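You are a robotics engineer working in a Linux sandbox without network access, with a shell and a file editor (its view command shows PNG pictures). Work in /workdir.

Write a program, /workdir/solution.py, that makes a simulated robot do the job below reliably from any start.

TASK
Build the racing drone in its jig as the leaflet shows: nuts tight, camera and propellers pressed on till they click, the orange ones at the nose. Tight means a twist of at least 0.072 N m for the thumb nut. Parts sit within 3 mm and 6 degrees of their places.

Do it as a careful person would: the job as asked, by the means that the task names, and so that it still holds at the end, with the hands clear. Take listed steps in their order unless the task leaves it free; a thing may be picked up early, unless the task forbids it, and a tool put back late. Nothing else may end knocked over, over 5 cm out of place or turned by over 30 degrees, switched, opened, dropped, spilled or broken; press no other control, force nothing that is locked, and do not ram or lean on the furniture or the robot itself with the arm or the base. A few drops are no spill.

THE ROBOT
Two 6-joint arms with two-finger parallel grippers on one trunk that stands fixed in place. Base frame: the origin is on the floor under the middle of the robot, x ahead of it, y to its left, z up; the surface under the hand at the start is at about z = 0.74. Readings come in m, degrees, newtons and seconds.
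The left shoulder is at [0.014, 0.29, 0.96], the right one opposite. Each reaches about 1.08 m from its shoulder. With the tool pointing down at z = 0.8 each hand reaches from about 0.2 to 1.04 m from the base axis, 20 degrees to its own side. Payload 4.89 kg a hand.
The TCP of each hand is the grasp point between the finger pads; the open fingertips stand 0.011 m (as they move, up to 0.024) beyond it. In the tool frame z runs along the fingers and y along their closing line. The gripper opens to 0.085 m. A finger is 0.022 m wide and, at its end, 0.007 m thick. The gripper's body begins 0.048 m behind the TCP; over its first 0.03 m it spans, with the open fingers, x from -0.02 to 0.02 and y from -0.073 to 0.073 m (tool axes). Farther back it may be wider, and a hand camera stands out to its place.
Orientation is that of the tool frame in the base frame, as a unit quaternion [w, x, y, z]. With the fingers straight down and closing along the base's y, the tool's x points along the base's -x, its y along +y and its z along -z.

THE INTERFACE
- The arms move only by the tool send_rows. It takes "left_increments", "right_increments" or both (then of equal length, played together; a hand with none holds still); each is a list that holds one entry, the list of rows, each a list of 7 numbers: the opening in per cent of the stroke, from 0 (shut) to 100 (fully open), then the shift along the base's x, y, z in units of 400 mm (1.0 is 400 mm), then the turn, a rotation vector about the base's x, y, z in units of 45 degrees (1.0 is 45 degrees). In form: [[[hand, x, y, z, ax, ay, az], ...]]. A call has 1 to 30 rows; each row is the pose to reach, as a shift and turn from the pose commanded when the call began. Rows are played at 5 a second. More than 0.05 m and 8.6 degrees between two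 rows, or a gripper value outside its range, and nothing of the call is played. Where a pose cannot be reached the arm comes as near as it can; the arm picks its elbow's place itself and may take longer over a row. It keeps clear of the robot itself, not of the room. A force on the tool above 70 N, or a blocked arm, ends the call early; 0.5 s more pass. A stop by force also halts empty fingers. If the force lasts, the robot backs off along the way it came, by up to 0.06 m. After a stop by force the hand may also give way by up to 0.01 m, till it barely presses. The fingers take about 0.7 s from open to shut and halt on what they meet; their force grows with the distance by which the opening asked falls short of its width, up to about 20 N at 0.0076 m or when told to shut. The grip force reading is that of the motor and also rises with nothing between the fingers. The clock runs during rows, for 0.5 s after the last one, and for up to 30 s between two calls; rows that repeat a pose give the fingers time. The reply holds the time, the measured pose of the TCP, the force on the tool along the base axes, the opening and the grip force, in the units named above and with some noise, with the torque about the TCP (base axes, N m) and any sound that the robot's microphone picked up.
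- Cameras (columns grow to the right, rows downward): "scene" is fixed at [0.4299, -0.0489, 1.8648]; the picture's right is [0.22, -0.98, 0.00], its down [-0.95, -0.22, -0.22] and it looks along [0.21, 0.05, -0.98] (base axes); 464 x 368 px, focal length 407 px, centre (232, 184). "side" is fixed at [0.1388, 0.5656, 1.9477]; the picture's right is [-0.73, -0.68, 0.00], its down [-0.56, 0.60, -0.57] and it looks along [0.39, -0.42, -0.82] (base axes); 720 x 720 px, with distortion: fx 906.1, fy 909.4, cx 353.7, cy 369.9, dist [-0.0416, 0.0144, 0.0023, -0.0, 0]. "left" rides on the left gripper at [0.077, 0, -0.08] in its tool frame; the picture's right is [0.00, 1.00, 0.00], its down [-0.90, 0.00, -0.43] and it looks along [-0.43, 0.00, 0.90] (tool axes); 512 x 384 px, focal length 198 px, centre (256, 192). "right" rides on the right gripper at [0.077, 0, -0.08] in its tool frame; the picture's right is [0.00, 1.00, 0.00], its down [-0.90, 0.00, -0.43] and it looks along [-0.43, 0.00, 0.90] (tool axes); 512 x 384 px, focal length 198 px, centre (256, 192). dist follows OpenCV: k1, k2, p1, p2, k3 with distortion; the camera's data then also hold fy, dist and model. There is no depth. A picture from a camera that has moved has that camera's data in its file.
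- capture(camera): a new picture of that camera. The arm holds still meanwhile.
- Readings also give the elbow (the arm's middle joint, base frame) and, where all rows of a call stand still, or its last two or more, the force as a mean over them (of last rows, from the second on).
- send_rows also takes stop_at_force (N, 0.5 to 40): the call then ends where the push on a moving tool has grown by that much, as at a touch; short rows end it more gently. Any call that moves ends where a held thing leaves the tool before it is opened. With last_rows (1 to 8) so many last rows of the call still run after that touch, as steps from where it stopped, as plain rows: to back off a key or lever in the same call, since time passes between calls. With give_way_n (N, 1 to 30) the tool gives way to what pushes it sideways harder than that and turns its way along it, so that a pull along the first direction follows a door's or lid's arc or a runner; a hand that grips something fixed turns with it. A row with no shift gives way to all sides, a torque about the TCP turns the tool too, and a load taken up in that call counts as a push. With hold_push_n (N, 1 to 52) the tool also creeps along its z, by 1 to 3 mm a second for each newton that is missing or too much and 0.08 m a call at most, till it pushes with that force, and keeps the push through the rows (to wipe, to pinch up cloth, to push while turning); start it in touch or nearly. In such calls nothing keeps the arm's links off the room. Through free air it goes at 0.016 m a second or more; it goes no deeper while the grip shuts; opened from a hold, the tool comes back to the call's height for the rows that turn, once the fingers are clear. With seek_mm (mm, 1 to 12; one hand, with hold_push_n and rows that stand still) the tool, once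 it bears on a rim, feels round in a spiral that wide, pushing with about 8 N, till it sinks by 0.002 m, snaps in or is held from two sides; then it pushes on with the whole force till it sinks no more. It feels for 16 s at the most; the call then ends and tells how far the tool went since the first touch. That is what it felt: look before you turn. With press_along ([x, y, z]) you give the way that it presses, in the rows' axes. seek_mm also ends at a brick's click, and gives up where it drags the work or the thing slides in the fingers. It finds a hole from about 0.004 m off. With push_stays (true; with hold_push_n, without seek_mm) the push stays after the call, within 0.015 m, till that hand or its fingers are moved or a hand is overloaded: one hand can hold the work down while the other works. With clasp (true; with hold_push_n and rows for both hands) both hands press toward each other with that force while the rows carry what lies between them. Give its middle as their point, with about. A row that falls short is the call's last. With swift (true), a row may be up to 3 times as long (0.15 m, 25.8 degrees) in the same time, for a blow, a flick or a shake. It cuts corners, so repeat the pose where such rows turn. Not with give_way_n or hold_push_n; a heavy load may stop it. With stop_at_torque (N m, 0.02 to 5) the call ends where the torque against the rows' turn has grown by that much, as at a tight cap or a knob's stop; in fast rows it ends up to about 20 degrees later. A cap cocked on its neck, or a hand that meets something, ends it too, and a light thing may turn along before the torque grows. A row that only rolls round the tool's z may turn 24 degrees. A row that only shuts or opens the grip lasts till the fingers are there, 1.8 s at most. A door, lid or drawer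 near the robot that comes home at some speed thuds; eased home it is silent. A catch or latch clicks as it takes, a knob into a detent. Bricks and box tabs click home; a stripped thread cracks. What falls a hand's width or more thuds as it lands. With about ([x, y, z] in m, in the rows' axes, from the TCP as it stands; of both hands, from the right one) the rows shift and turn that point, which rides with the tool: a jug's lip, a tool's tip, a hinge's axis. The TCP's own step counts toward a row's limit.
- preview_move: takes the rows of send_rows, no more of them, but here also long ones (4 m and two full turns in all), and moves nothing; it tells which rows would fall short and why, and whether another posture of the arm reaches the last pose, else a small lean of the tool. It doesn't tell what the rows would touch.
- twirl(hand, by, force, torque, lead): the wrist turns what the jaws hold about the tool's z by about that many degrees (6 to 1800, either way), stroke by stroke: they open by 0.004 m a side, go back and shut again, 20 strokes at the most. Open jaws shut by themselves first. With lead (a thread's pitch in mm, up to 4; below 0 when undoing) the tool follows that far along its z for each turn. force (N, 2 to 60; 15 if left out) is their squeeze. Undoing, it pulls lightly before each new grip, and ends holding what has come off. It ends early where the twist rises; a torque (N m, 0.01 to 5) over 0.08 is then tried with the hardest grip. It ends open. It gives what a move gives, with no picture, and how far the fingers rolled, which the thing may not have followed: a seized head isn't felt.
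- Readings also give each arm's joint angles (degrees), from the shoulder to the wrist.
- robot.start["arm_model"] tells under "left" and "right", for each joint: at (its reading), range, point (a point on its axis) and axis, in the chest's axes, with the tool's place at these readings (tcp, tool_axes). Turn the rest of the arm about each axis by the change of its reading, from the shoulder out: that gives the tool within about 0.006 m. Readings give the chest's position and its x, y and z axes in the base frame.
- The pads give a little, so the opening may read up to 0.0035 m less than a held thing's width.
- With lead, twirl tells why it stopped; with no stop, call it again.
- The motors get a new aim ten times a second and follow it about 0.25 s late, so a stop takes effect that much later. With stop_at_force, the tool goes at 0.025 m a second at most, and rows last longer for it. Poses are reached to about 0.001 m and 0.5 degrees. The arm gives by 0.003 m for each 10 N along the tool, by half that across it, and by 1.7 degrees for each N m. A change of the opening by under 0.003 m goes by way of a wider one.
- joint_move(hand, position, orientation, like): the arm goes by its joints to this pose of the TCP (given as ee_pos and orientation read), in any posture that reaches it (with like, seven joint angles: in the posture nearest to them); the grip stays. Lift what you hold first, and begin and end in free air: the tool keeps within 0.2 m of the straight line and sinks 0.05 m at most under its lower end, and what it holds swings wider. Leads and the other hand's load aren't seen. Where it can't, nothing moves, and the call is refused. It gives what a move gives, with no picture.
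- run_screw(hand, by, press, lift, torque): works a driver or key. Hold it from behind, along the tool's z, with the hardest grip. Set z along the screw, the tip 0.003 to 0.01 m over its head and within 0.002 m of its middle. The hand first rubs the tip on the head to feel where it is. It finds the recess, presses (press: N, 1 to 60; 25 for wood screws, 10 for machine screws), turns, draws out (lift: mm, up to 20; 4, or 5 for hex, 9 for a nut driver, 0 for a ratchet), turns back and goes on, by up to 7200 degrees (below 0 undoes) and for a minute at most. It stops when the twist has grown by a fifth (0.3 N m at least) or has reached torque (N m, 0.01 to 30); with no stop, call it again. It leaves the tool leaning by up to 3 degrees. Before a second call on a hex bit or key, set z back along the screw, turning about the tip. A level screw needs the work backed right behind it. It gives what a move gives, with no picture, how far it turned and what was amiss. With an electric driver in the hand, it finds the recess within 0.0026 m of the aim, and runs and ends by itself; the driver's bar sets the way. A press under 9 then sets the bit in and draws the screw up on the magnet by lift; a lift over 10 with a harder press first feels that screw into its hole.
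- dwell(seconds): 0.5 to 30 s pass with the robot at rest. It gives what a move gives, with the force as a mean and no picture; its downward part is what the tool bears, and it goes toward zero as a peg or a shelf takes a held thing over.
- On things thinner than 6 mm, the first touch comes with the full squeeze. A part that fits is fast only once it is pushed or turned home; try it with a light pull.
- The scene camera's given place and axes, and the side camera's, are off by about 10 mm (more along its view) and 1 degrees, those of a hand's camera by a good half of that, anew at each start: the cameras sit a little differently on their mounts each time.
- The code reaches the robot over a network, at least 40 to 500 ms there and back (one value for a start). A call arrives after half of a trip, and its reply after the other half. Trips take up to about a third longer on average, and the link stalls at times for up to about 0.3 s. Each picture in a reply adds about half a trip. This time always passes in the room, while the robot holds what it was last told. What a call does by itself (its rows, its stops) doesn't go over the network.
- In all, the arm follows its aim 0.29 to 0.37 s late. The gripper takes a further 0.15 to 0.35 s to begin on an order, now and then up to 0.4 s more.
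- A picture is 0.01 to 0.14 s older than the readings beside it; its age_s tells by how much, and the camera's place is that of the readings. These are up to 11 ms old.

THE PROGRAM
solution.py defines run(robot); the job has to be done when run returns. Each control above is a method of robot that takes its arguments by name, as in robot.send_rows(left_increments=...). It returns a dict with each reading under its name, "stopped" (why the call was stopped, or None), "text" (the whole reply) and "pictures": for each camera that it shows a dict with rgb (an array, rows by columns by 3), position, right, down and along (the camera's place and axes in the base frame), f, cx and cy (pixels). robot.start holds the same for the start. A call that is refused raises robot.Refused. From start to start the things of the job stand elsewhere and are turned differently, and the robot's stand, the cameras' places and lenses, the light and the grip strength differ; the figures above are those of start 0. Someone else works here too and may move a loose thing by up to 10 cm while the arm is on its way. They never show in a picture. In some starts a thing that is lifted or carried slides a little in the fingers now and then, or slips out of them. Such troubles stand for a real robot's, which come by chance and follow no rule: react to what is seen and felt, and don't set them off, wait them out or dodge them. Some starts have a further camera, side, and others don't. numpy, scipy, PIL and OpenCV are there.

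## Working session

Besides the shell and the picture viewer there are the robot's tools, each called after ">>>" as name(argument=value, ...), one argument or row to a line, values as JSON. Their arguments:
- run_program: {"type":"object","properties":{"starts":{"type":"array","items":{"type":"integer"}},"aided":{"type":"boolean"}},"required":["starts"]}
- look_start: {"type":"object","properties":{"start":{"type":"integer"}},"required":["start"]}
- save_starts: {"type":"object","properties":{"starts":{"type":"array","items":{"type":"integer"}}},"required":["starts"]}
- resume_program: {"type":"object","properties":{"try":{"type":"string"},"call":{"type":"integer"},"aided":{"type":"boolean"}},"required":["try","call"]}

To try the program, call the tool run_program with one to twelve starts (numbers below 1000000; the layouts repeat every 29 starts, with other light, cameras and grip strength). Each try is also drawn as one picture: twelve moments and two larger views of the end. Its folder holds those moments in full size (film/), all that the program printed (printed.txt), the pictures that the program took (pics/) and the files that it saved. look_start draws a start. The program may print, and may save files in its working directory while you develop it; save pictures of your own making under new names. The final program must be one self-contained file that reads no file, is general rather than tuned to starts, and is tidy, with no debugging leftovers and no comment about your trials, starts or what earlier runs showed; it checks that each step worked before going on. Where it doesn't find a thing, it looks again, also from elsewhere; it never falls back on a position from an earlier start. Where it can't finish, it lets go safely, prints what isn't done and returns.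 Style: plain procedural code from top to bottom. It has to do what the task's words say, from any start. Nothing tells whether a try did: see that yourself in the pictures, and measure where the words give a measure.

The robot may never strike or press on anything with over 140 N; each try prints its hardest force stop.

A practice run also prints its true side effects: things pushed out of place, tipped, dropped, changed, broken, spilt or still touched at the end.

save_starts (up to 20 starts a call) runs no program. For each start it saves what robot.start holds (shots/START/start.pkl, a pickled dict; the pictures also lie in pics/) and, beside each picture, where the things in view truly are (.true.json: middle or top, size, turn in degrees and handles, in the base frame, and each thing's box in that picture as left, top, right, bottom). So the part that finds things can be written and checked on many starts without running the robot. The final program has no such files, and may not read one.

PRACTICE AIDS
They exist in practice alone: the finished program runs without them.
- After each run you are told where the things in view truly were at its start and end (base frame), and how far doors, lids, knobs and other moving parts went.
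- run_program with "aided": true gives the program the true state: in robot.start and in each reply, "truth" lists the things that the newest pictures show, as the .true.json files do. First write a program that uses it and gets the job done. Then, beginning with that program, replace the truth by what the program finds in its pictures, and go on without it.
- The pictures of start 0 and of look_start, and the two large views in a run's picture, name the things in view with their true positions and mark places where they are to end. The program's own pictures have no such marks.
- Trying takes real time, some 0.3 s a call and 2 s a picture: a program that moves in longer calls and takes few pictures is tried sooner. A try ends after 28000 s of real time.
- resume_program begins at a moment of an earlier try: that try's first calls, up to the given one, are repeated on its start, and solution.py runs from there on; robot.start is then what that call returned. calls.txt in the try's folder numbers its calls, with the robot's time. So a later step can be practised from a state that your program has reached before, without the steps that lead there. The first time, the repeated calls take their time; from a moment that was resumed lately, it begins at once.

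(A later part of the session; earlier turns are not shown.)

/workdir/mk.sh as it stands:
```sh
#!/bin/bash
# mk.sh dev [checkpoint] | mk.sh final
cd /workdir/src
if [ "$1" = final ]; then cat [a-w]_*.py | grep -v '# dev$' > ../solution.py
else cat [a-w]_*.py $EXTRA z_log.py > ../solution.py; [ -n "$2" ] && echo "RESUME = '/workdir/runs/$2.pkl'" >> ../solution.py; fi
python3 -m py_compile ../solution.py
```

```bash
cd /workdir && cat src/e_stock.py src/f_plan.py
```

```text
# ---------------------------------------------------------------- what lies on the bench

LOOKS = {  # how many there are, the colours to seek and their area, and the range of the yaws that look different
    "top plate": (1, [(DARK,), (DARK, GREY)], 2000, 9000, 180),
    "arm": (4, [(DARK,), (DARK, GREY)], 700, 5000, 360),
    "speed controller": (1, [(BLUE,)], 400, 2600, 360),
    "camera": (1, [(RED,)], 120, 1200, 360),
    "orange propeller": (2, [(ORANGE,)], 500, 2600, 180),
    "teal propeller": (2, [(TEAL,)], 500, 2600, 180),
    "standoff": (4, [(PURPLE,)], 35, 700, 1),
    "nut": (4, [(GOLD,)], 25, 420, 1),
    "flight controller": (1, [(GREEN, WHITE, GREY, DARK, OTHER)], 700, 2600, 360),
}
FALLEN = {  # how a part may lie after a fall: its spin about its axis, its tilt, and the range of the yaws again
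    "arm": [(90, 90, 360), (-90, 90, 360)],
    "camera": [(0, 90, 360), (90, 90, 360), (-90, 90, 360)],
    "standoff": [(0, 90, 180)],
    "nut": [(0, 90, 180)],
    **dict.fromkeys(PROPELLERS, [(90, 90, 360), (0, 180, 180)]),
}
BORES = {"standoff": 0, "nut": 0, **dict.fromkeys(PROPELLERS, 180)}  # the tilt at which a part's bore faces up
SURE = 0.55
CELL, MAP_CORNER, MAP_SIZE = 4, np.array([150, -900]), np.array([1200, 1800])
CELLS = np.moveaxis(np.mgrid[:MAP_SIZE[0]:CELL, :MAP_SIZE[1]:CELL], 0, -1) + MAP_CORNER + CELL / 2


def known_things():
    return [{"kind": "jig", "frame": W["jig"]}] + W["built"] + W["loose"]


def corners_of(part):
    return apply(part["frame"], SHAPES[part["kind"]]["corners"])


def middle_of(part):
    return (corners_of(part).min(0) + corners_of(part).max(0)) / 2


def tipped(kind, spin, tilt):
    """The pose of a part on the floor with its middle over the origin, spun about its axis and tilted about y."""
    frame = pose(turn=(0, tilt, 0)) @ flat(0, 0, 0, spin)
    corners = apply(frame, SHAPES[kind]["corners"])
    return pose(-np.r_[(corners.min(0) + corners.max(0))[:2] / 2, corners[:, 2].min()]) @ frame


def spin_and_tilt(part):
    x, y, z = np.rint(part["frame"][2, :3]).astype(int)
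    return np.degrees(np.arctan2(y, -x)), 90 * (1 - z)


def is_upright(part):
    return spin_and_tilt(part)[1] == 0


def rests_of(kind):
    """The ways a part may lie, with their ranges of yaw. Only standoffs topple unless something has been dropped."""
    fallen = FALLEN.get(kind, []) if W["dropped"] or kind == "standoff" else []
    return [(tipped(kind, spin, tilt), turn) for spin, tilt, turn in [(0, 0, LOOKS[kind][4]), *fallen]]


def floor_under(place):
    """The height of the table at a place, or of the jig's plate."""
    return W["table"] + 7.8 * (np.abs(apply(inverse(W["jig"]), place)[:2]).max() < 107)


def disc(size):
    return cv2.getStructuringElement(cv2.MORPH_ELLIPSE, (size // 2 * 2 + 1,) * 2)


def broad(mask, width):
    """The cells of a map's mask that belong to patches at least so wide."""
    return cv2.morphologyEx(mask.astype(np.uint8), cv2.MORPH_OPEN, disc(width // CELL)) > 0


def silhouettes(picture, things, margin):
    mask = np.zeros(picture["colours"].shape, bool)
    for thing in things:
        mask |= covered(picture, SHAPES[thing["kind"]]["solids"], thing["frame"], margin)
    return mask


def plan_of(picture):
    """A picture's colours laid out on the table's map, with the known things marked."""
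    colours = np.where(silhouettes(picture, known_things(), 2), KNOWN, picture["colours"])
    return colours_at({"colours": colours}, pixels_of(picture, np.insert(CELLS, 2, W["table"], axis=-1)))


def cell_of(place):
    return tuple(((place[:2] - MAP_CORNER).clip(0, MAP_SIZE - 1) // CELL).astype(int))


def share_shown(picture, part):
    return (colours_at(picture, pixels_of(picture, corners_of(part))) != UNSEEN).mean()


def in_clear_view(picture, part):
    """Whether a picture looks steeply down on most of a part."""
    sight = middle_of(part) - lens_at(picture)[:3, 3]
    return share_shown(picture, part) > 0.8 and length(sight[:2]) < -0.8 * sight[2]


def measure(pictures, part, spans=(6, 4, 3, 2)):
    """Refines the pose of a part that rests on the table or on another thing, and rates it."""
    shape, middle = SHAPES[part["kind"]], middle_of(part)
    views = [picture for picture in pictures if share_shown(picture, part) > 0.6]
    views = sorted(views, key=lambda picture: length(lens_at(picture)[:3, 3] - middle))[:3] or pictures
    yaw = 0 if part["kind"] in ("nut", "standoff") and is_upright(part) else 10
    part["frame"] = fit(views, shape, part["frame"], (8, 8, 6 * (len(views) > 1), 0, 0, yaw), spans=spans)[0]
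    height = corners_of(part)[:, 2].min() - floor_under(middle_of(part))
    part["raw"] = height  # dev
    if height < (1.7 if part["kind"] == "standoff" else 3.5):
        part["frame"] = fit(views, shape, raised(part["frame"], -height), (8, 8, 0, 0, 0, yaw), spans=(3, 2, 2))[0]
    part["score"] = np.mean(sorted(likeness(picture, shape, part["frame"])[0] for picture in views)[-2:])
    return part


def credit(picture, part):
    """How well a picture bears out the way a part is thought to lie: by its colours, its outline and its bore."""
    shape = SHAPES[part["kind"]]
    frame, _, met = fit([picture], shape, part["frame"], (2, 2, 0, 0, 0, 3), spans=(2, 2))
    total = likeness(picture, shape, frame)[0] + met
    if BORES.get(part["kind"]) == spin_and_tilt(part)[1]:
        top = corners_of(part)[:, 2].max()
        rings = [pixels_of(picture, np.insert(frame[:2, 3] + radius * AROUND, 2, top, axis=1)) for radius in (0.7, 4.5)]
        bore, rim = (map_coordinates(picture["rgb"].max(2), ring.T[::-1], order=1) for ring in rings)
        total += np.clip(0.75 - bore.min() / (np.median(rim) + 1), -0.3, 0.3)
    return total


def take_stock(pictures):
    """Brings the list of loose parts up to date with new pictures."""
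    for picture in pictures:
        W["loose"] = [part for part in W["loose"] if not in_clear_view(picture, part)
                      or likeness(picture, SHAPES[part["kind"]], part["frame"], 4)[0] > 0.15]
    for picture in pictures:
        picture["backdrop"] = broad(~np.isin(plan_of(picture), (TABLE, KNOWN)), 70)
    for kind, (count, seeds, least, most, _) in LOOKS.items():
        count -= len(of_kind(W["built"], kind))
        for seed, picture in product(seeds, pictures):
            if not count or (GREY in seed and len(of_kind(W["loose"], kind)) >= count):
                break
            sharing = [thing for thing in known_things() if np.isin(seed, SHAPES[thing["kind"]]["colours"]).any()]
            mask = np.isin(picture["colours"], seed) & ~silhouettes(picture, sharing, 3)
            for place in blobs_of(picture, mask, least, most):
                if not picture["backdrop"][cell_of(place)]:
                    consider(pictures, kind, readings(picture, kind, place, most ** 0.5 / 2.5))
        ranked = sorted(of_kind(W["loose"], kind), key=lambda part: -part["score"])
        W["loose"] = without(W["loose"], *(part for part in ranked[count:] if part["score"] < SURE or not count))


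def readings(picture, kind, place, spread):
    """The poses of a part, on the table or on the jig's plate, that would explain a patch seen at a place."""
    frames = []
    for (rest, turn), floor in product(rests_of(kind), {floor_under(place + (20 * x, 20 * y, 0)) for x, y in CORNERS}):
        near = point_at(picture, pixels_of(picture, place), floor + 8)
        score, frame = match(picture, SHAPES[kind], [(raised(rest, floor - W["table"]), turn)], near, spread)
        if score > 0.25 and floor_under(middle_of({"kind": kind, "frame": frame})) == floor:
            frames.append(frame)
    return [frame for frame in frames if stands_out(picture, kind, frame)]


def stands_out(picture, kind, frame):
    """Whether a match has a colour of its own, or the table or known things all round it."""
    solids = SHAPES[kind]["solids"]
    ring = covered(picture, solids, frame, 6) & ~covered(picture, solids, frame, 3)
    ring &= ~silhouettes(picture, known_things(), 2) & (picture["colours"] != UNSEEN)
    return solids[0]["colour"] in (RED, TEAL, PURPLE) or (picture["colours"][ring] != TABLE).sum() <= 0.25 * ring.sum()


def consider(pictures, kind, frames):
    """Lists the best of some matches of one patch, if it bears measuring and beats what is listed at that place."""
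    if frames:
        part = max((measure(pictures, {"kind": kind, "frame": frame}) for frame in frames),
                   key=lambda part: part["score"])
        rivals = [other for other in of_kind(W["loose"], kind) if length(middle_of(other) - middle_of(part)) < 14]
        if part["score"] > max([0.27] + [other["score"] for other in rivals]):
            W["loose"] = without(W["loose"], *rivals) + [part]


def of_kind(things, kind):
    return [thing for thing in things if thing["kind"] == kind]


def without(things, *others):
    return [thing for thing in things if not any(thing is other for other in others)]


def map_bench(pictures):
    """Maps the heights of all that is no part: low clutter, the tray, the leaning leaflets and the walls."""
    plans = np.array([plan_of(picture) for picture in pictures])
    _, patches, stats, _ = cv2.connectedComponentsWithStats((plans == TABLE).any(0).astype(np.uint8))
    W["bare"] = bare = patches == 1 + stats[1:, cv2.CC_STAT_AREA].argmax()
    taken = ~bare & ((~np.isin(plans, (KNOWN, UNSEEN))).sum(0) >= (plans == KNOWN).sum(0))
    tall, depth = broad(taken & ~broad((plans == RED).any(0), 50), 90), np.zeros(bare.shape)
    for row in range(np.argmax(bare.sum(1) > 100) + 10, len(depth)):
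        depth[row] = (depth[row - 1] + CELL) * (tall[max(row - 10, 0):row + 10].any(0) & taken[row])
    heights = np.maximum(12 * broad(taken, 8), 35 * (broad(taken, 70) & (depth == 0)))
    heights = np.maximum(heights, cv2.dilate(np.minimum(1.8 * depth, 300), disc(3)))
    W["bench"] = np.kron(heights, np.ones((CELL, CELL))).astype(np.float32)
    for hand in HANDS:
        W["wall"][hand] = np.percentile((bare * CELLS[..., 1] * SIDE[hand]).max(1)[bare.any(1)], 85)


# ---------------------------------------------------------------- room to work

FIXED, OPENING, TRAVEL_HEIGHT = -1, 9.0, 88.0
MARGINS = ((1.5, np.inf), (3, 22), (6, 8), (11, 2))  # a sideways margin, and the cost of not having it


def draw_relief():
    """Maps the height of all that stands on the table, and which loose part is on top."""
    heights, owners = np.zeros(MAP_SIZE, np.float32), np.full(MAP_SIZE, FIXED, np.int16)
    things = known_things()
    solids = [(apply(thing["frame"], solid["corners"]), max(number - len(things) + len(W["loose"]), FIXED))
              for number, thing in enumerate(things) for solid in SHAPES[thing["kind"]]["solids"]]
    for corners, owner in sorted(solids, key=lambda solid: solid[0][:, 2].max()):
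        outline = cv2.convexHull(np.rint(corners[:, 1::-1] - MAP_CORNER[::-1]).astype(np.int32))
        cv2.fillConvexPoly(heights, outline, corners[:, 2].max() - W["table"])
        cv2.fillConvexPoly(owners, outline, owner)
    owners[W["bench"] > heights] = FIXED
    W.update(heights=np.maximum(heights, W["bench"]), owners=owners, drawn=list(W["loose"]), costs={})


def struck_by(points, margin, part):
    """The owners of all that reaches up to some points, within a sideways margin, but for one part."""
    cells = np.rint(points[:, :2] - MAP_CORNER).astype(int).clip(12, MAP_SIZE - 13)
    (first, left), (last, right) = cells.min(0) - 12, cells.max(0) + 13
    low = points[:, 2] - W["table"] - 0.3 < W["heights"][first:last, left:right].max()
    rows, columns = np.moveaxis(cells[low, None] + np.rint(margin * AROUND).astype(int), -1, 0)
    struck = W["heights"][rows, columns] > points[low, 2:] - W["table"] - 0.3
    return {owner for owner in np.unique(W["owners"][rows, columns][struck])
            if owner == FIXED or W["drawn"][owner] is not part}


@lru_cache(None)
def hand_points(width):
    """Points on the hand, both shut on a width and opened from it."""
    return np.vstack([skin_of(hand_shape(width + OPENING)), skin_of(shape_of(*hand_shape(width)["solids"][4::4]))])


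def overhead(tool, points):
    """The pose above another one, in which points that ride on the tool are at travelling height."""
    return raised(tool, max(0, W["table"] + TRAVEL_HEIGHT - apply(tool, points)[:, 2].min()))


def links_clear(hand, tool):
    """Whether the arm gets its tool to a pose with its links above the bench and the things on it."""
    balls = posture(hand, tool)["balls"] - np.append(MAP_CORNER, W["table"] + 55)
    undersides = np.linspace(balls[:-1], balls[1:], 8).reshape(-1, 3).astype(int)
    return reachable(hand, tool) and all(W["heights"][x - 50:x + 50, y - 50:y + 50].max(initial=0) < z
                                         for x, y, z in undersides if z < TRAVEL_HEIGHT)


def cost_of_pose(hand, tool, width, part):
    """What it costs to have the hand at a pose, and the loose parts that are in the way there."""
    key = hand, width, id(part), np.rint(tool * 20 + 0.01).astype(int).tobytes()
    if key not in W["costs"]:
        fits = abs(tool[2, 1]) < 0.1 and tool[2, 2] < -0.48  # the fingers shut level and lean by 60 degrees at most
        fits = fits and reachable(hand, raised(tool, TRAVEL_HEIGHT)) and links_clear(hand, tool)
        W["costs"][key] = cost_of_room(apply(tool, hand_points(width)), part) if fits else (np.inf, [])
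    return W["costs"][key]


def cost_of_room(points, part):
    for margin, cost in MARGINS:
        owners = struck_by(points, margin, part)
        if owners and cost == np.inf and FIXED not in owners:
            return 150 * len(owners), [W["drawn"][owner] for owner in owners]
        if owners:
            return cost, []
    return 0, []


def crowding(part, frame, margin, height):
    """The loose parts that would touch a part at a pose, higher up than a height."""
    points = apply(raised(frame, height), SKINS[part["kind"]])
    return [W["drawn"][owner] for owner in struck_by(points, 1, part) | struck_by(points, margin, part)
            if owner != FIXED]


def travel(hand, goal, gap=None):
    """Takes a hand up, across and down to a pose, round the leaflets, with the other hand out of its way."""
    for other in HANDS:
        if other != hand:
            park(other)
    draw_relief()
    load, points = W["load"][hand], hand_points(round(max(W["gap"][hand] - OPENING, 1)))[::3]
    if load:
        points = np.vstack([points, apply(inverse(load["hold"]), SKINS[load["kind"]][::3])])
    ends = [overhead(tool, points) for tool in (W["aim"][hand], goal)]
    for back in (0, 60, 120, 200):
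        way = [ends[0], *(pose((-back, 0, 0)) @ end for end in ends if back), ends[1]]
        path = [tool for first, second in zip(way, way[1:]) for tool in line(hand, first, second, 20)]
        if not any(struck_by(apply(raised(tool, -4), points), 3 if back else 8, None)
                   or not reachable(hand, tool) for tool in path[1:-2]):
            break
    else:
        way = ends
    stops = [tool for tool, before in zip(way + [goal], [W["aim"][hand]] + way) if max(apart(tool, before)) > 0.5]
    if stops or gap is not None:
        glide(hand, *stops, gap=gap)
    return apart(W["tool"][hand], goal)[0] < 10


def view(target, distance, yaws=range(-150, 180, 30), pitches=(0, 15, 30, 45)):
    """A picture of a place, from the handiest pose in reach. Gives None where there is no such pose."""
    draw_relief()
    options = []
    for hand, yaw, pitch in product(HANDS, yaws, pitches):
        tool = view_of(target, yaw, distance, pitch)
        if reachable(hand, tool):
            options.append((cost_of_going(hand, tool) + pitch, hand, tool))
    for _, hand, tool in sorted(options, key=lambda option: option[0]):
        if not struck_by(apply(raised(tool, -10), hand_points(76)), 11, None):
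            return look(hand) if travel(hand, tool, 85) else None
    return None


# ---------------------------------------------------------------- choosing a grip

ALL_ROUND, FINE_PITCHES, ROUGH_PITCHES = range(0, 360, 15), (0, 8, 16, -8, -16), range(-60, 61, 12)
GRIPS = {  # the place along the part, the width there, the height of the tips and the hand's yaws
    "arm": [(83, 16, 1.2, (0, 180))],
    "speed controller": [(0, 42, 1.0, (0, 180))],
    "flight controller": [(0, 38, 1.0, (0, 90, 180, 270))],
    "camera": [(0, 18, 10, (0, 180))],
    "standoff": [(0, 12, 20, ALL_ROUND)],
    "top plate": [(0, 36, 4.2, (0, 180)), (0, 40, 4.2, (90, 270))],
    "nut": [(0, 15, 2.5, ALL_ROUND)],
    **dict.fromkeys(PROPELLERS, [(0, 14, 9.5, range(0, 360, 30))]),
}
ROUGH_GRIPS = {"arm": [(125, 26, 11, ALL_ROUND)], "camera": [(-3, 30, 10, ALL_ROUND)]}  # only to shift a part
RIGHTING = {  # for a part that lies at a tilt: points to pinch, and tilts from which it falls upright when let go
    ("arm", 90): ([(125, 0, 20)], [35]),
    ("camera", 90): ([(0, 0, 14)], [22]),
    ("standoff", 90): ([(0, 0, 22), (0, 0, 8), (0, 7, 15), (0, -7, 15)], [0, 180]),
    ("nut", 90): ([(0, 0, 13), (0, 0, -3), (0, 7, 5), (0, -7, 5)], [35, 145]),
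    **{(kind, 90): ([(0, 0, 21.5)], [35]) for kind in PROPELLERS},
    **{(kind, 180): ([(0, 0, 0)], [60]) for kind in PROPELLERS},
}


@lru_cache(None)
def hold_at(along, width, height, yaw, pitch):
    """The tool's pose in a part's frame. Pitched fingers have their lower corner near the place of the grip."""
    slope = np.radians(pitch)
    ahead = 11 * np.cos(slope) * np.clip(pitch / 25, -0.7, 0.7)
    return (flat(along, 0, 0, yaw) @ pose((ahead, 0, height + 11 * abs(np.sin(slope))), (0, -pitch, 0)) @ DOWN
            @ pose((0, 0, -reach_of_tips(width))))


def cost_of_pitch(pitch):
    return abs(pitch) * (1.2 if pitch > 0 else 1.4)


@lru_cache(None)
def pinches(kind, spin, tilt):
    """The ways to hold a fallen part in which its widest place between the fingers is well within their pads."""
    rest, ways = tipped(kind, spin, tilt), []
    for point, yaw, pitch in product(RIGHTING[kind, tilt][0], (0, 90, 180, 270), ROUGH_PITCHES):
        tips = (inverse(rest) @ pose(apply(rest, point) * (1, 1, 0))
                @ hold_at(0, 14, 1.2, yaw, pitch) @ pose((0, 0, reach_of_tips(14))))
        x, y, z = apply(inverse(tips), SKINS[kind]).T
        inner, outer = (y[(np.abs(x) < 11.3 - margin) & (z < -margin)] for margin in (3, 0))
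        if len(inner) and np.ptp(outer) < min(np.ptp(inner) + 2, 31):
            width, middle = round(np.ptp(outer)), (outer.min() + outer.max()) / 2
            ways.append((cost_of_pitch(pitch), width, tips @ pose((0, middle, -reach_of_tips(width)))))
    return ways


def holds_on(part, rough):
    """The ways to hold a part as it lies: a cost, the width and the tool's pose in the part's frame."""
    kind = part["kind"]
    if not is_upright(part):
        return pinches(kind, *spin_and_tilt(part)) * rough
    pitches = ROUGH_PITCHES if rough else (0,) if kind == "nut" else FINE_PITCHES
    return [(cost_of_pitch(pitch) + 15 * number * rough, width, hold_at(along, width, height, yaw, pitch))
            for number, (along, width, height, yaws) in enumerate(GRIPS[kind] + ROUGH_GRIPS.get(kind, []) * rough)
            for yaw in yaws for pitch in pitches]


def cost_of_turning(hand, first, second):
    return abs(unwound_yaw(hand, first) - unwound_yaw(hand, second)) / 25


def cost_of_going(hand, tool):
    wrong_side = max(0, (W["jig"][1, 3] - tool[1, 3]) * SIDE[hand])
    return cost_of_turning(hand, W["aim"][hand], tool) + (apart(W["aim"][hand], tool)[0] + 5 * wrong_side) / 150


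def cost_of_failures(part, hold):
    """A part that could not be gripped is tried last, and in another way."""
    return sum(10 + 25 * (apart(hold, failed)[1] < 50) for failed in part.get("failures", []))


def best_move(parts, goals, rough=False):
    """The cheapest way to take one of some parts to one of some poses, or None."""
    starts = [(cost + cost_of_going(hand, part["frame"] @ hold) + cost_of_failures(part, hold), part, hand, width, hold)
              for part in parts for cost, width, hold in holds_on(part, rough) for hand in HANDS
              if reachable(hand, part["frame"] @ hold)]
    best = {"cost": np.inf}
    for cost, part, hand, width, hold in sorted(starts, key=lambda start: start[0]):
        if cost >= best["cost"]:
            break
        taking, first = cost_of_pose(hand, part["frame"] @ hold, width, part)
        for goal in goals if cost + taking < best["cost"] else []:
            leaving, second = cost_of_pose(hand, goal @ hold, width, part)
            total = cost + taking + leaving
            if total < best["cost"]:
                total += cost_of_turning(hand, part["frame"] @ hold, goal @ hold)
            if total < best["cost"]:
                best = {"cost": total, "part": part, "hand": hand, "width": width, "hold": hold, "goal": goal,
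                        "rough": rough, "in the way": first + second}
    return best if "part" in best else None


def free_spots(part):
    """Places on the bare table with room all round for a part, those near the jig first, each in many yaws."""
    empty = W["bare"] & (W["heights"].reshape(-1, CELL, W["bare"].shape[1], CELL).max((1, 3)) == 0)
    room = CELL * cv2.distanceTransform(empty.astype(np.uint8), cv2.DIST_L2, 5)
    places = CELLS[room > length(apply(tipped(part["kind"], 0, 0), SHAPES[part["kind"]]["corners"])[:, :2]).max() + 30]
    handy = (3 * W["jig"][:2, 3] + middle_of(part)[:2]) / 4 - (120, 0)
    spots = []
    while len(places) and len(spots) < 6:
        spots.append(places[length(places - handy).argmin()])
        places = places[length(places - spots[-1]) > 70]
    return [[flat(x, y, W["table"], yaw) for yaw in range(0, 360, 30)] for x, y in spots]


def to_free_spot(part, tilts, next_move_from=bool):
    """A move that lets go of a part on a free spot at one of some tilts, such that a further move can follow.
    At any other tilt than it had, the part comes to rest upright."""
    kind, (spin, lying) = part["kind"], spin_and_tilt(part)
    for spots, tilt in product(free_spots(part), tilts):
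        goals = [spot @ tipped(kind, spin, tilt) for spot in spots]
        while move := best_move([part], goals, rough=True):
            move["rest"] = move["goal"] @ inverse(tipped(kind, spin, tilt)) @ tipped(kind, spin, tilt * (tilt == lying))
            if next_move_from({"kind": kind, "frame": move["rest"]}):
                return move
            goals = without(goals, move["goal"])
    return None


def stand_up(part):
    return to_free_spot(part, RIGHTING[part["kind"], spin_and_tilt(part)[1]][1])


def move_aside(part, seats=None):
    """A move that takes a part to a free spot. One that stands goes where it can be taken to a seat from;
    one that has fallen over is stood up, or else laid where that can be done."""
    if is_upright(part):
        return to_free_spot(part, [0], lambda placed: not seats or best_move([placed], seats))
    return stand_up(part) or to_free_spot(part, [spin_and_tilt(part)[1]], stand_up)
```

```bash
cd /workdir && cat src/g_work.py
```

```text
# ---------------------------------------------------------------- picking a part up

def reconsider(pictures, part):
    """Takes a part to lie in another way, if the pictures that show it clearly bear that out better."""
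    kind, clear = part["kind"], [picture for picture in pictures if in_clear_view(picture, part)]
    floor, middle, upward = corners_of(part)[:, 2].min() - W["table"], middle_of(part), part["frame"][2, :3]
    for rest, turn in rests_of(kind):
        if clear and rest[2, :3] @ upward < 0.9:
            frame = match(clear[0], SHAPES[kind], [(raised(rest, floor), turn)], middle, 10)[1]
            rival = measure(pictures, {"kind": kind, "frame": frame})
            print("  rival", np.r_[spin_and_tilt(part)], np.array([credit(picture, part) for picture in clear]), np.r_[spin_and_tilt(rival)], np.array([credit(picture, rival) for picture in clear]))  # dev
            if np.mean([credit(picture, rival) - credit(picture, part) for picture in clear]) > 0.05:
                part.update(rival)


def examine(pictures, part):
    """Measures a part from close by. Tells whether it lies as it was thought to."""
    if not any(part is other for other in W["loose"]):
        return False
    shape, before, middle = SHAPES[part["kind"]], part["frame"], middle_of(part)
    if len(pictures) == 1:
        frames, spread = [turned(before, middle, (0, 0, yaw)) for yaw in ALL_ROUND], 10
    else:
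        sight = middle - lens_at(pictures[0])[:3, 3]
        frames, spread = [pose(sight * rise / sight[2]) @ before for rise in (0, -9, -6, -3, 3, 6, 9, 12)], 0
    ways = [likeness(pictures[-1], shape, frame, spread) for frame in frames]
    part["frame"] = best_of((score + 0.1 * (number == 0), frame) for number, (score, frame) in enumerate(ways))[1]
    reconsider(pictures, measure(pictures, part))
    print("  examine", part["kind"], np.round([ways[0][0], max(way[0] for way in ways)], 2), xyz(part["frame"]), round(part["score"], 2), "moved", middle_of(part) - middle, "raw", round(part["raw"], 1))  # dev
    there = part["score"] > 0.3 * max(0.5, *(share_shown(picture, part) for picture in pictures))
    if not there:
        W["loose"] = without(W["loose"], part)
        take_stock(pictures[-1:])
    return there and length(middle_of(part) - middle) < 15 and apart(before, part["frame"])[1] < 20


def inspect(part):
    """Measures a part anew, from two places close by. Tells whether it lies as it was thought to."""
    pictures, same = [], True
    for pitches in ((0, 15, 30), (30, 45)):
        tag("close " + part["kind"])  # dev
        if picture := view(middle_of(part), 170, pitches=pitches):
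            pictures.append(picture)
            same &= examine(pictures, part)
    return same


def hunt(kind, *nears):
    """Looks over the bench for one more part of a kind, first round some places. Tells whether it found one."""
    places, listed = CELLS[::45, ::55][W["bare"][::45, ::55]], list(W["loose"])
    for place in [*nears, *places[length(places - nears[0][:2]).argsort()]]:
        tag("hunt " + kind)  # dev
        if picture := view(np.append(place[:2], W["table"]), 280):
            take_stock([picture])
        print("  hunt", kind, place, [(xyz(part["frame"]), spin_and_tilt(part), part["score"]) for part in without(of_kind(W["loose"], kind), *listed)])  # dev
        if without(of_kind(W["loose"], kind), *listed):
            return True
    return False


def drawn_back(hand, grip, height):
    """The pose at a height over a grip from which the fingers point at it, or else the one right above it."""
    back = grip @ pose((0, 0, height / grip[2, 2]))
    return back if links_clear(hand, back) else raised(grip, height)


def beside(hand, tool, width, far):
    """A free pose to the near or the far side of another, for a second view of what lies under it."""
    sides = [tool @ pose((0, shift, 0)) for shift in (80, -80)]
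    sides.sort(key=lambda side: apart(side, W["aim"][hand])[0], reverse=far)
    return next((side for side in sides if reachable(hand, side)
                 and not struck_by(apply(raised(side, -4), hand_points(width)), 11, None)), tool)


def reach_down(hand, grip, tolerance):
    """Lowers the open fingers round a part. Tells whether they got there."""
    glide(hand, raised(grip, 16), rest=0)
    touched = glide(hand, grip, step=4, stop_at_force=4)["stopped"]
    return not (touched and W["tool"][hand][2, 3] > grip[2, 3] + 1.5) and settle(hand, grip, tolerance)


def pick_up(move, attempt):
    """Looks at a part from two places, grips it and lifts it. Tells whether the hand holds it."""
    part, hand, width, hold = move["part"], move["hand"], move["width"], move["hold"]
    if not is_upright(part) and not inspect(part):
        return False
    above = overhead(drawn_back(hand, part["frame"] @ hold, 50), hand_points(width))
    travel(hand, beside(hand, above, width, attempt % 3 == 2), width + OPENING)
    tag("A " + part["kind"])  # dev
    pictures = [look(hand)]
    take_stock(pictures)
    if not examine(pictures, part):
        return False
    travel(hand, drawn_back(hand, part["frame"] @ hold, 26))
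    tag("B " + part["kind"])  # dev
    pictures.append(look(hand))
    if not examine(pictures, part):
        return False
    draw_relief()
    grip = part["frame"] @ hold
    if cost_of_pose(hand, grip, width, part)[0] > 100:
        print("  no room")  # dev
        return False
    if reach_down(hand, grip, 0.9):
        squeeze(hand, 0)
        say(hand, "shut")  # dev
        if (0.55 * width if move["rough"] else width - 3) < W["gap"][hand] < width + 3:
            slip = (inverse(grip) @ W["tool"][hand])[:3, 3]
            load = {**part, "hold": hold @ pose(slip * (1, 0, 1)), "width": W["gap"][hand]}
            W["load"][hand], W["loose"] = load, without(W["loose"], part)
            load["seen"] = seen_in_hand(hand, inverse(load["hold"]))[0]
            glide(hand, raised(W["aim"][hand], 10), step=5, rest=0)
            return True
        squeeze(hand, width + OPENING)
    say(hand, "grip failed")  # dev
    part.setdefault("failures", []).append(hold)
    return False


def seen_in_hand(hand, before):
    """The load's pose in the tool's frame as a new picture shows it, and how many pixels that is from another pose."""
    tag("load " + W["load"][hand]["kind"])  # dev
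    picture, shape = look(hand), SHAPES[W["load"][hand]["kind"]]
    tool = tool_at(picture)
    frame, _, met = fit([picture], shape, tool @ before, (2, 0.5, 2, 1, 4, 4), tool @ PINCH, spans=(7, 5, 3, 2, 2))
    points = edges_of(picture, shape, frame, lens_at(picture), 2)[0]
    shifts = length(pixels_of(picture, apply(frame, points)) - pixels_of(picture, apply(tool @ before, points)))
    change = inverse(PINCH) @ inverse(tool) @ frame @ inverse(before) @ PINCH  # dev
    print("  load", "seen" in W["load"][hand], change[:3, 3], turn_of(change), round(met, 2), "px", np.round(shifts.sum() / max(len(shifts), 1), 2))  # dev
    return inverse(tool) @ frame, shifts.mean() if met > 0.2 and len(shifts) else np.inf


def has_slid(hand):
    """Whether the load no longer sits in the fingers as it was gripped."""
    return seen_in_hand(hand, W["load"][hand]["seen"])[1] > 1.8


def still_holds(hand):
    """Whether a hand has its load. If it has lost it, the part is sought."""
    load = W["load"][hand]
    if abs(W["gap"][hand] - load["width"]) <= 3:
        return True
    say(hand, "LOST")  # dev
    W["load"][hand], W["dropped"] = None, True
    squeeze(hand, 30)
    hunt(load["kind"], middle_of(load), W["tool"][hand][:3, 3])
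    return False


# ---------------------------------------------------------------- putting a part down or on

def withdraw(hand, width):
    """Opens the fingers from a width and lifts them clear."""
    squeeze(hand, width + OPENING)
    glide(hand, raised(W["aim"][hand], 10), raised(W["aim"][hand], 40), step=15)


def let_go(hand, frame):
    """Lets go of the load. Gives the part as it should now stand."""
    load, W["load"][hand] = W["load"][hand], None
    withdraw(hand, load["width"])
    return {"kind": load["kind"], "frame": frame, "score": SURE}


def put_down(hand, goal, rest):
    """Lets go of the load on the table, at a pose from which it comes to rest at another one."""
    tool = goal @ W["load"][hand]["hold"]
    travel(hand, raised(tool, 18))
    if still_holds(hand):
        has_slid(hand)  # dev
        lower(hand, [(tool[2, 3] + 6, 3), (tool[2, 3] - 6, 1.5)], 2.5)
        say(hand, f"put down {W['tool'][hand][2, 3] - tool[2, 3]:.1f}")  # dev
        W["loose"].append(let_go(hand, rest))
        tag("left " + W["loose"][-1]["kind"]); look(hand)  # dev


def set_aside(hand):
    """Stands the load on the handiest free spot, or else where it was taken from."""
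    load = W["load"][hand]
    draw_relief()
    spots = free_spots({"kind": load["kind"], "frame": W["tool"][hand] @ inverse(load["hold"])})
    goals = [spot @ tipped(load["kind"], 0, 0) for spot in sum(spots, [])]
    costs = [cost_of_pose(hand, goal @ load["hold"], round(load["width"]), None)[0]
             + cost_of_going(hand, goal @ load["hold"]) for goal in goals]
    goal = goals[np.argmin(costs)] if np.isfinite(costs).any() else load["frame"]
    put_down(hand, goal, goal)


SEATING = {  # heights over the seat: where a part meets its stud or socket, where that guides it, and where it rests
    "arm": (48, 20, 0), "speed controller": (24, 19, 0), "flight controller": (15, 10, 0), "camera": (7.5, 4, 0),
    "standoff": (42, 33, 0), "top plate": (12, 7, 0), "nut": (8.5, 6.5, 3.3),
    **dict.fromkeys(PROPELLERS, (9, 4, 0)),
}
STROKE = 320  # how far the wrist turns a nut at one go


def slip_on(hand, goal):
    """Lowers the load over its studs or into its socket, feeling for them where it bears on a rim.
    Tells whether it has gone onto them."""
    (entry, guided, rest), level = SEATING[W["load"][hand]["kind"]], goal[2, 3]
    settle(hand, raised(goal, entry + 4), 0.4 if entry < 10 else 0.7)
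    say(hand, "settled")  # dev
    touched = lower(hand, [(level + entry - 3, 1), (level + rest + 3, 3), (level + rest - 4, 1)])
    height = W["tool"][hand][2, 3] - level
    say(hand, f"touch {height - rest:.1f} side {W['tool'][hand][:2, 3] - goal[:2, 3]}")  # dev
    for _ in range(3):
        if height < rest + 1.6 or abs(W["gap"][hand] - W["load"][hand]["width"]) > 3:
            break
        play(hand, [W["aim"][hand]] * 3, hold_push_n=6, seek_mm=3, press_along=[0, 0, -1])
        before, height = height, W["tool"][hand][2, 3] - level
        say(hand, f"seek {height - rest:.1f} side {W['tool'][hand][:2, 3] - goal[:2, 3]}")  # dev
        if height > before - 1.5:
            break
    return touched and rest - 2.5 < height < guided


def clicks(kind):
    return kind == "camera" or kind in PROPELLERS


def press_home(hand):
    """Presses the load down, harder each time, until it clicks. Tells whether it did."""
    for force in (10, 18, 26):
        if "snap" not in W["heard"] and "click" not in W["heard"]:
            lower(hand, [(W["tool"][hand][2, 3] - 5 - force / 3, 1)], force)
            say(hand, f"press {force}")  # dev
    return "snap" in W["heard"] or "click" in W["heard"]


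def run_down(hand, strokes):
    """Turns a nut down its stud with a light grip, for some strokes or until it resists. The tool sinks faster than
    the nut, lest the thread lift the frame. Tells whether the nut is between the fingers."""
    for _ in range(strokes):
        start = W["aim"][hand]
        back = 160 - posture(hand, start)["pan"] * SIDE[hand] - unwound_yaw(hand, start)
        rows = [[gap / 0.85, 0, 0, yaw / STROKE / 400, 0, 0, yaw / 45]
                for gap, first, last in ((20, 0, back), (10.5, back, back - STROKE))
                for yaw in np.linspace(first, last, int(abs(last - first) / 23.9) + 2).tolist()]
        W["aim"][hand] = raised(turned(start, start[:3, 3], (0, 0, back - STROKE)), back / STROKE - 1)
        W["grip"][hand] = rows[-1][0]
        reply = note(W["robot"].send_rows(**{hand + "_increments": [rows]}, stop_at_torque=0.05))
        say(hand, f"stroke {W['tool'][hand][:3, 3]}")  # dev
        if reply["stopped"] or reply[hand + "_torque"][2] > 0.08 or W["gap"][hand] < 12:
            break
    return W["gap"][hand] > 12


def start_nut(hand, goal):
    """Screws a nut on, to within a turn of tight. Tells whether the fingers turned it."""
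    squeeze(hand, 20)
    glide(hand, hand_pose(raised(goal, 1.3)[:3, 3], yaw_and_lean(W["aim"][hand])[0]), rest=1)
    return run_down(hand, 6)


def shows(picture, part):
    """Whether a picture shows a part where it should be."""
    shape = SHAPES[part["kind"]]
    frame, _, met = fit([picture], shape, part["frame"], (2, 2, 0, 0, 0, 3))
    print("  seated", xyz(inverse(part["frame"]) @ frame), round(met, 2), round(likeness(picture, shape, frame)[0], 2))  # dev
    return max(likeness(picture, shape, frame)[0], met - 0.4) > 0.25 and apart(frame, part["frame"])[0] < 5


def sits(hand, part):
    """Whether a part is seen in its seat, from where the hand is or else from farther up."""
    tag("seated " + part["kind"])  # dev
    if shows(look(hand), part):
        return True
    tag("seated again")  # dev
    picture = view(middle_of(part), 190)
    return picture is not None and shows(picture, part)


def put_on(hand, seat, wary):
    """Puts the load in its seat. Tells whether the part is there. If not, it is a loose part again."""
    kind, goal = W["load"][hand]["kind"], seat @ W["load"][hand]["hold"]
    hover = raised(goal, SEATING[kind][0] + 9)
    travel(hand, hover)
    if not still_holds(hand):
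        return False
    W["heard"] = ""
    if (wary and has_slid(hand)) or not slip_on(hand, goal):
        say(hand, "NOT ON")  # dev
        if still_holds(hand):
            tag("not on"); look(hand)  # dev
            glide(hand, raised(W["aim"][hand], hover[2, 3] - W["aim"][hand][2, 3]), step=3, rest=0)
            set_aside(hand)
        return False
    fast = start_nut(hand, goal) if kind == "nut" else not clicks(kind) or press_home(hand)
    part = let_go(hand, seat)
    if not sits(hand, part):
        print("  NOT SEATED")  # dev
        return False
    if kind == "nut" and not fast:
        W["loose"].append({**part, "frame": raised(seat, SEATING[kind][2])})
        return False
    if not fast:
        W["faults"].append(f"the {kind} did not click")
    W["built"].append(part)
    return True


# ---------------------------------------------------------------- straight arms and tight nuts

MOTORS = [flat(0, 0, 0, yaw) @ flat(125, 0, 49.8) for yaw in (45, -45, 135, -135)]
TIGHT = 0.12  # N m


def motor_in(picture, seat):
    """The pose of the motor that a picture shows at or near a seat, or None."""
    if picture is None:
        return None
    frame, _, met = fit([picture], WINDINGS, seat, (3, 3, 0, 0, 0, 0), spans=(8, 6, 4, 3, 2, 2))
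    return frame if met > 0.5 else None


def look_at_drone():
    """The poses of the frame, which has some play in the jig, and of the motors, whose arms have some on the frame."""
    tag("drone")  # dev
    picture = view(apply(W["jig"], (0, 0, 50)), 212, yaw_of(W["jig"]) + np.arange(0, 360, 90), (12,))
    frame, _, met = fit([picture], NUTS, W["jig"], (3, 3, 0, 0, 0, 3)) if picture else (None, None, 0)
    motors = [motor_in(picture, W["jig"] @ seat) for seat in MOTORS]  # dev
    if picture: print("  drone", xyz(inverse(W["jig"]) @ frame)[[0, 1, 3]], round(met, 2), "rel", *(np.round([np.nan if m is None else (inverse(f @ seat) @ m)[1, 3] for m, seat in zip(motors, MOTORS)], 1) for f in (frame, W["jig"])))  # dev
    return frame if met > 0.4 else W["jig"], [motor_in(picture, W["jig"] @ seat) for seat in MOTORS]


def straddle(grips, width):
    """Brings the handiest hand's open fingers round a part of the drone. Gives that hand, or None."""
    draw_relief()
    options = [(hand, grip) for hand, grip in product(HANDS, grips) if reachable(hand, grip)
               and not struck_by(apply(raised(grip, 16), hand_points(width)), 6, None)]
    for hand, grip in sorted(options, key=lambda option: cost_of_going(*option))[:2]:
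        travel(hand, raised(grip, 20), width + OPENING)
        if reach_down(hand, grip, 0.5):
            return hand
        say(hand, "straddle failed")  # dev
        withdraw(hand, width)
    print("NO STRADDLE")  # dev
    return None


def straighten(base=None):
    """Centres between the fingers each motor that is off its place on a base, or else on the frame.
    Gives what a last look at the drone shows."""
    frame, motors = look_at_drone()
    for number, place in enumerate(MOTORS):
        seat = (frame if base is None else base) @ place
        if motors[number] is None or abs((inverse(seat) @ motors[number])[1, 3]) > 1.3:
            hand = straddle([seat @ hold_at(0, 28, -13, yaw, 0) for yaw in (0, 180)], 37)
            if hand:
                squeeze(hand, 27.5)
                say(hand, f"centred {number}")  # dev
                withdraw(hand, 37)
                frame, motors = look_at_drone()
    return frame, motors


def tighten(seat):
    """Twists a nut tight. Tells whether the twist rose as far as it should."""
    hand, tight = straddle([raised(seat, 1.3) @ hold_at(0, 15, 2.5, yaw, 0) for yaw in ALL_ROUND], 15), False
    if hand and run_down(hand, 8):
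        for _ in range(3):
            reply = note(W["robot"].twirl(hand=hand, by=720, force=15, torque=TIGHT, lead=0.5))
            W["aim"][hand] = W["tool"][hand]
            say(hand, "twirl")  # dev
            if reply["stopped"]:
                tight = "torque" in reply["stopped"]
                break
    if hand:
        withdraw(hand, 15)
    return tight


def clamp_frame():
    """Tightens the nuts crosswise. The first two fix the arms, so these are set straight before each of them."""
    for number, (x, y) in enumerate(CORNERS[::2] + CORNERS[1::2]):
        frame = (straighten() if number < 2 else look_at_drone())[0]
        if not any(tighten(frame @ flat(34 * x, 34 * y, 63.7)) for _ in range(2)):
            W["faults"].append("a nut is not tight")
    frame, motors = straighten(W["jig"])
    W["faults"] += ["an arm sits askew" for motor, place in zip(motors, MOTORS)
                    if motor is not None and apart(frame @ place, motor)[0] > 3]


# ---------------------------------------------------------------- the job

def steps():
    """The leaflet's steps: the kind of part, and the poses that it may have in its seat."""
    jig = W["jig"]
    return ([("arm", [jig @ flat(0, 0, 24.7, yaw)]) for yaw in (-45, 45, -135, 135)]
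            + [("speed controller", [jig @ flat(0, 0, 30.3)]), ("flight controller", [jig @ flat(0, 0, 39.5)]),
               ("camera", [jig @ flat(-50.8, 0, 24.8)])]
            + [("standoff", [jig @ flat(34 * x, 34 * y, 30.2, yaw) for yaw in ALL_ROUND]) for x, y in CORNERS]
            + [("top plate", [jig @ flat(0, 0, 60.5, yaw) for yaw in (0, 180)])]
            + [("nut", [jig @ flat(34 * x, 34 * y, 63.7, yaw) for yaw in ALL_ROUND]) for x, y in CORNERS]
            + [("teal propeller" if motor[0, 3] > 0 else "orange propeller",
                [jig @ motor @ flat(0, 0, 0, yaw) for yaw in (0, 180)]) for motor in MOTORS])


def on_motor(seats):
    """A propeller's seats, shifted to where a close look shows its motor."""
    tag("motor")  # dev
    motor = motor_in(view(seats[0][:3, 3], 150), seats[0])
    print("  motor", None if motor is None else (motor - seats[0])[:2, 3])  # dev
    return seats if motor is None else [pose((motor - seats[0])[:3, 3]) @ seat for seat in seats]


def next_move(kind, seats):
    """The move that seats a part of a kind, or else one that makes way for it; and whether it is the former."""
    draw_relief()
    parts = of_kind(W["loose"], kind)
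    move = best_move(parts, seats)
    final = move is not None
    for part in sorted(parts, key=lambda part: len(part.get("failures", []))):
        move = move or move_aside(part, seats)
    for depth in range(3 * (move is not None)):
        part = move["part"]
        others = move["in the way"] + crowding(part, part["frame"], 2, 10) + crowding(part, move["goal"], 5, 0)
        if not depth:
            others += [other for other in without(W["loose"], part) if floor_under(middle_of(other)) > W["table"]]
        clearing = next(filter(None, map(move_aside, others)), None)
        if clearing:
            move, final = clearing, False
    return move, final


def install(kind, seats):
    """Brings a part of a kind to its seat. Tells whether it is there."""
    near, misses = W["jig"][:3, 3], 0
    for attempt in range(14):
        move, final = next_move(kind, on_motor(seats) if kind in PROPELLERS else seats)
        if move is None:
            print("NO MOVE", [xyz(part["frame"]) for part in of_kind(W["loose"], kind)])  # dev
            for part in of_kind(W["loose"], kind):
                inspect(part)
            if next_move(kind, seats)[0] or hunt(kind, near):
                continue
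            return False
        hand, near = move["hand"], middle_of(move["part"])
        print("MOVE", move["part"]["kind"], hand, "final" if final else "aside", round(move["cost"]), xyz(move["part"]["frame"]), np.r_[spin_and_tilt(move["part"])], "tool", np.r_[yaw_and_lean(move["part"]["frame"] @ move["hold"])], "->", xyz(move["goal"]), np.r_[yaw_and_lean(move["goal"] @ move["hold"])])  # dev
        if not pick_up(move, attempt):
            continue
        if not final:
            put_down(hand, move["goal"], move["rest"])
        elif put_on(hand, move["goal"], misses % 3 < 2):
            return True
        near, misses = W["tool"][hand][:3, 3], misses + final
    return False


def prepare():
    """Finds the jig, sights in both cameras and takes stock of the bench."""
    if resumed():  # dev
        return True  # dev
    if not find_jig():
        return False
    round_jig, over_bench = [], []
    for hand in HANDS:
        tag("cal")  # dev
        round_jig += sight_in(hand)
        tag("survey")  # dev
        over_bench += survey(hand)
        park(hand)
    take_stock(over_bench)
    map_bench(over_bench + round_jig)
    print("jig", xyz(W["jig"]), "stock", [(part["kind"], round(float(part["score"]), 2)) for part in W["loose"]])  # dev
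    return len(W["sighted"]) == 2


def build():
    """Goes through the leaflet's steps, as far as it can."""
    for kind, seats in steps()[len(W["built"]):]:
        checkpoint()  # dev
        if not install(kind, seats):
            if skip(kind, seats):  # dev
                continue  # dev
            break
        if kind == "nut" and len(of_kind(W["built"], kind)) == len(CORNERS):
            clamp_frame()
    W["faults"] += [f"{kind} not put on" for kind, _ in steps()[len(W["built"]):]]


def run(robot):
    begin(robot)
    try:
        if prepare():
            build()
        else:
            W["faults"].append("nothing is built, as the jig could not be found and measured")
    except robot.Refused as refusal:
        W["faults"].append(f"all after the first {len(W['built'])} parts, as a move was refused: {refusal}")
    for hand in HANDS:
        W["aim"][hand] = W["tool"][hand]
        if W["load"][hand]:
            set_aside(hand)
    for hand in HANDS:
        park(hand)
    print("Not done: " + "; ".join(W["faults"]) if W["faults"] else "The drone is built.")
```

```bash
cd /workdir && cat src/z_log.py src/x10.py
```

```text
# ---- development only
import pickle as _pk, time as _tm, traceback as _tb, sys as _sys, os as _os
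np.set_printoptions(suppress=True, linewidth=170, precision=2)
class _Log:
    n = 0
    def clear(s): s.n = 0
    def append(s, e):
        name, kw, r = e; s.n += name not in ("tag", "start")
        if isinstance(r, dict) and r.get("pictures"):
            r = dict(r, pictures={k: dict(p, rgb=cv2.imencode(".png", p["rgb"])[1].tobytes()) for k, p in r["pictures"].items()})
        with open("log.pk2", "wb" if name == "start" else "ab") as f: _pk.dump((name, kw, r), f)
LOG = _Log()
RESUME = None
class _Spy:
    def __init__(s, robot):
        s._r = robot; s.start = robot.start; s.Refused = robot.Refused; LOG.append(("start", {}, robot.start))
    def __getattr__(s, name):
        def call(**kw):
            try:
                t0 = _tm.time(); r = getattr(s._r, name)(**kw); r["real"] = _tm.time() - t0
            except s.Refused as e:
                LOG.append((name, kw, {"refused": str(e)})); raise
            LOG.append((name, kw, r)); return r
        return call
def tag(t): LOG.append(("tag", {}, t))
def xyz(f): return np.r_[f[:3, 3], yaw_of(f)]
def _n(): return LOG.n + W.get("n0", 0)
def extra(r): return [l for l in r["text"].split("\n") if not l.startswith(("left_", "right_", "chest", "clock", "stops so")) and "joints allow" not in l]
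def say(hand, t=""):
    r = W["reply"]; e = W["tool"][hand][:3, 3] - W["aim"][hand][:3, 3]
    print(f"  #{_n()} t={r['clock']} r={r.get('real', 0):.0f} {t}: err", e, "F", W["force"][hand], "T", r[hand + "_torque"], "gap", round(W["gap"][hand], 1), *[x.replace("the force on the tool changed by as much as was asked; the commanded pose now lies on the row's line, as far along as the tool got", "FORCE") for x in extra(r)])
def checkpoint():
    print("CHECKPOINT", _n(), "built", len(W["built"]), "cpu", round(_tm.process_time()))
    keep = {k: v for k, v in W.items() if k not in ("robot", "reply", "heights", "owners", "costs", "drawn")}
    if "bench" in keep: keep["bench"] = keep["bench"][::4, ::4].copy()
    _pk.dump(keep, open(f"ck{_n()}.pkl", "wb"))
def resumed():
    if not RESUME: return False
    W.update(_pk.load(open(RESUME, "rb"))); W["bench"] = np.kron(W["bench"], np.ones((4, 4))).astype(np.float32)
    W["n0"] = int(RESUME.split("ck")[-1][:-4]); note(W["robot"].start)
    return True
_run = run
def run(robot):
    t = _tm.time(); out = _sys.stdout; _sys.stdout = open("out.txt", "w", buffering=1)
    try:
        _run(_Spy(robot))
    except Exception:
        _tb.print_exc(file=_sys.stdout); _tb.print_exc(limit=-2, file=out)
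    finally:
        _sys.stdout.close(); _sys.stdout = out
        import resource; print("MB", resource.getrusage(0).ru_maxrss // 1024, "real", round(_tm.time() - t), "cpu", round(_tm.process_time()), "".join(open("out.txt").readlines()[-1:])[:300])
def skip(kind, seats): return False


import random as _rnd
DROP = [None]
_play = play
def play(hand, path, gap=None, **options):
    if DROP[0] is None or len(path) < 9 or not W["load"][hand] or options:
        return _play(hand, path, gap, **options)
    k, DROP[0] = min(DROP[0], len(path) - 3), None
    part, start = path[:k + 3], W["aim"][hand]
    wide = (W["load"][hand]["width"] + 5) / 0.85
    rows = [[W["grip"][hand] if n < k - 1 else wide, *((goal[:3, 3] - start[:3, 3]) / 400).tolist(), *(turn_of(goal @ inverse(start)) / 45).tolist()] for n, goal in enumerate(part)]
    reply = note(W["robot"].send_rows(**{hand + "_increments": [rows]}))
    W["aim"][hand] = W["tool"][hand]; W["grip"][hand] = wide
    W["fell"] = part[k][:3, 3]
    return reply


def build():
    _rnd.seed(int(W["jig"][0, 3] * 1000))
    S = {kind: seats for kind, seats in steps()}
    done = []
    for kind in ["arm"] * 4 + ["speed controller", "flight controller", "camera", "top plate"] + ["nut"] * 4 + ["orange propeller", "teal propeller"] * 2 + ["standoff"]:
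        draw_relief()
        parts = [p for p in of_kind(W["loose"], kind) if is_upright(p) and all(length(middle_of(p)[:2] - d[:2]) > 45 for k, d in done if k == kind)]
        move = best_move(parts, S[kind], (0,) if kind == "nut" else FINE_PITCHES)
        if not move or move["in the way"] or not pick_up(move, 0):
            continue
        hand = move["hand"]
        DROP[0] = _rnd.choice((4, 5, 6))
        travel(hand, raised(move["goal"] @ move["hold"], SEATING[kind][0] + 9))
        if DROP[0] is not None:
            DROP[0] = None; set_aside(hand); continue
        W["load"][hand] = None
        done.append((kind, W["fell"]))
        tag("fell " + kind)
        picture = view(np.append(W["fell"][:2], W["table"]), 200)
        print("FELL", kind, W["fell"])
        if picture: take_stock([picture])
```

```bash
cd /workdir && cp -r src tmp/src_023 && ./mk.sh dev && (time python3 dev/t38.py 019_start125 020_start3 2>&1 | tail -30)
```

```text
019_start125 nut 0 90 [ 810. -486.  747. -104.] ('right', 22, 15, 'direct', [12.0, 43.0], 0) 0.7
019_start125 nut 0 90 [ 848. -406.  747.  -98.] ('right', 10, 15, 'direct', [0.0, 55.0], 0) 0.5
019_start125 nut 0 90 [1015. -294.  747.    5.] ('right', 34, 15, 'direct', [24.0, 31.0], 0) 0.5
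019_start125 nut 0 90 [ 793. -374.  747.  -15.] ('right', 21, 15, 'direct', [12.0, 43.0], 0) 0.6
020_start3 arm 90 90 [791. 556. 755. -54.] ('left', 5, 26, 'direct', [0.0, 55.0], 0) 0.2
020_start3 arm -90 90 [831. 361. 755.  95.] ('left', 4, 26, 'direct', [0.0, 55.0], 0) 0.1
020_start3 arm 90 90 [887. 455. 755.  -8.] NONE 0.1
020_start3 arm -90 90 [1005.  402.  755.  150.] ('left', 6, 26, 'direct', [0.0, 55.0], 0) 0.2
020_start3 arm 90 90 [704. 318. 755. -22.] ('left', 6, 26, 'direct', [0.0, 55.0], 0) 0.2
020_start3 arm -90 90 [ 854.  298.  755. -155.] ('left', 9, 26, 'direct', [0.0, 55.0], 0) 0.2
020_start3 arm 90 90 [545. 334. 755. -99.] ('left', 3, 26, 'direct', [0.0, 55.0], 0) 0.2
020_start3 arm -90 90 [507. 206. 755.  81.] ('left', 4, 26, 'direct', [0.0, 55.0], 0) 0.2
020_start3 camera 0 90 [838. 390. 749. -84.] ('left', 22, 18, 'direct', [12.0, 56.0], 0) 0.3
020_start3 camera 90 90 [850. 363. 749. -38.] ('left', 20, 27, 'direct', [12.0, 56.0], 0) 0.3
020_start3 orange propeller 90 90 [ 630. -220.  748.  155.] ('right', 7, 15, 'direct', [0.0, 55.0], 0) 0.3
020_start3 orange propeller 0 180 [ 616. -191.  757.    0.] ('right', 6, 15, 'shift', [0.0, 0.0], 0) 1.3
020_start3 orange propeller 90 90 [ 561. -203.  748. -170.] ('right', 6, 15, 'direct', [0.0, 55.0], 0) 0.2
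020_start3 orange propeller 0 180 [ 561. -171.  757.    0.] ('right', 89, 15, 'direct', [60.0, 60.0], 0) 0.5
020_start3 teal propeller 90 90 [ 718. -195.  748.  176.] ('right', 157, 15, 'direct', [0.0, 55.0], 1) 0.4
020_start3 teal propeller 0 180 [ 701. -185.  757.    0.] ('right', 6, 15, 'shift', [0.0, 0.0], 0) 1.3
020_start3 teal propeller 90 90 [ 740. -294.  748. -176.] ('right', 6, 15, 'direct', [0.0, 55.0], 0) 0.2
020_start3 teal propeller 0 180 [ 731. -226.  757.    0.] ('right', 6, 15, 'shift', [0.0, 0.0], 0) 1.2
020_start3 standoff 0 90 [ 640. -115.  746.  -20.] ('right', 53, 12, 'direct', [36.0, 54.0], 0) 1.5
020_start3 standoff 0 90 [ 593. -284.  746.   21.] ('right', 55, 12, 'direct', [36.0, 54.0], 0) 1.2
020_start3 standoff 0 90 [ 662. -375.  746.  176.] ('right', 198, 12, 'direct', [36.0, 54.0], 1) 0.7
020_start3 standoff 0 90 [ 689. -451.  746.  111.] ('right', 49, 12, 'direct', [36.0, 54.0], 0) 0.5
020_start3 nut 0 90 [ 854. -192.  747.  -43.] ('right', 28, 9, 'shift', [0.0, 0.0], 0) 4.2
020_start3 nut 0 90 [ 743. -479.  747.   -2.] ('right', 35, 9, 'shift', [24.0, 24.0], 0) 3.0
020_start3 nut 0 90 [ 783. -314.  747.  -43.] ('right', 9, 15, 'direct', [0.0, 55.0], 0) 0.6
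020_start3 nut 0 90 [ 853. -352.  747.  -15.] ('right', 21, 15, 'direct', [12.0, 43.0], 0) 0.6
real	0m42.273s
user	0m41.773s
sys	0m0.272s
```

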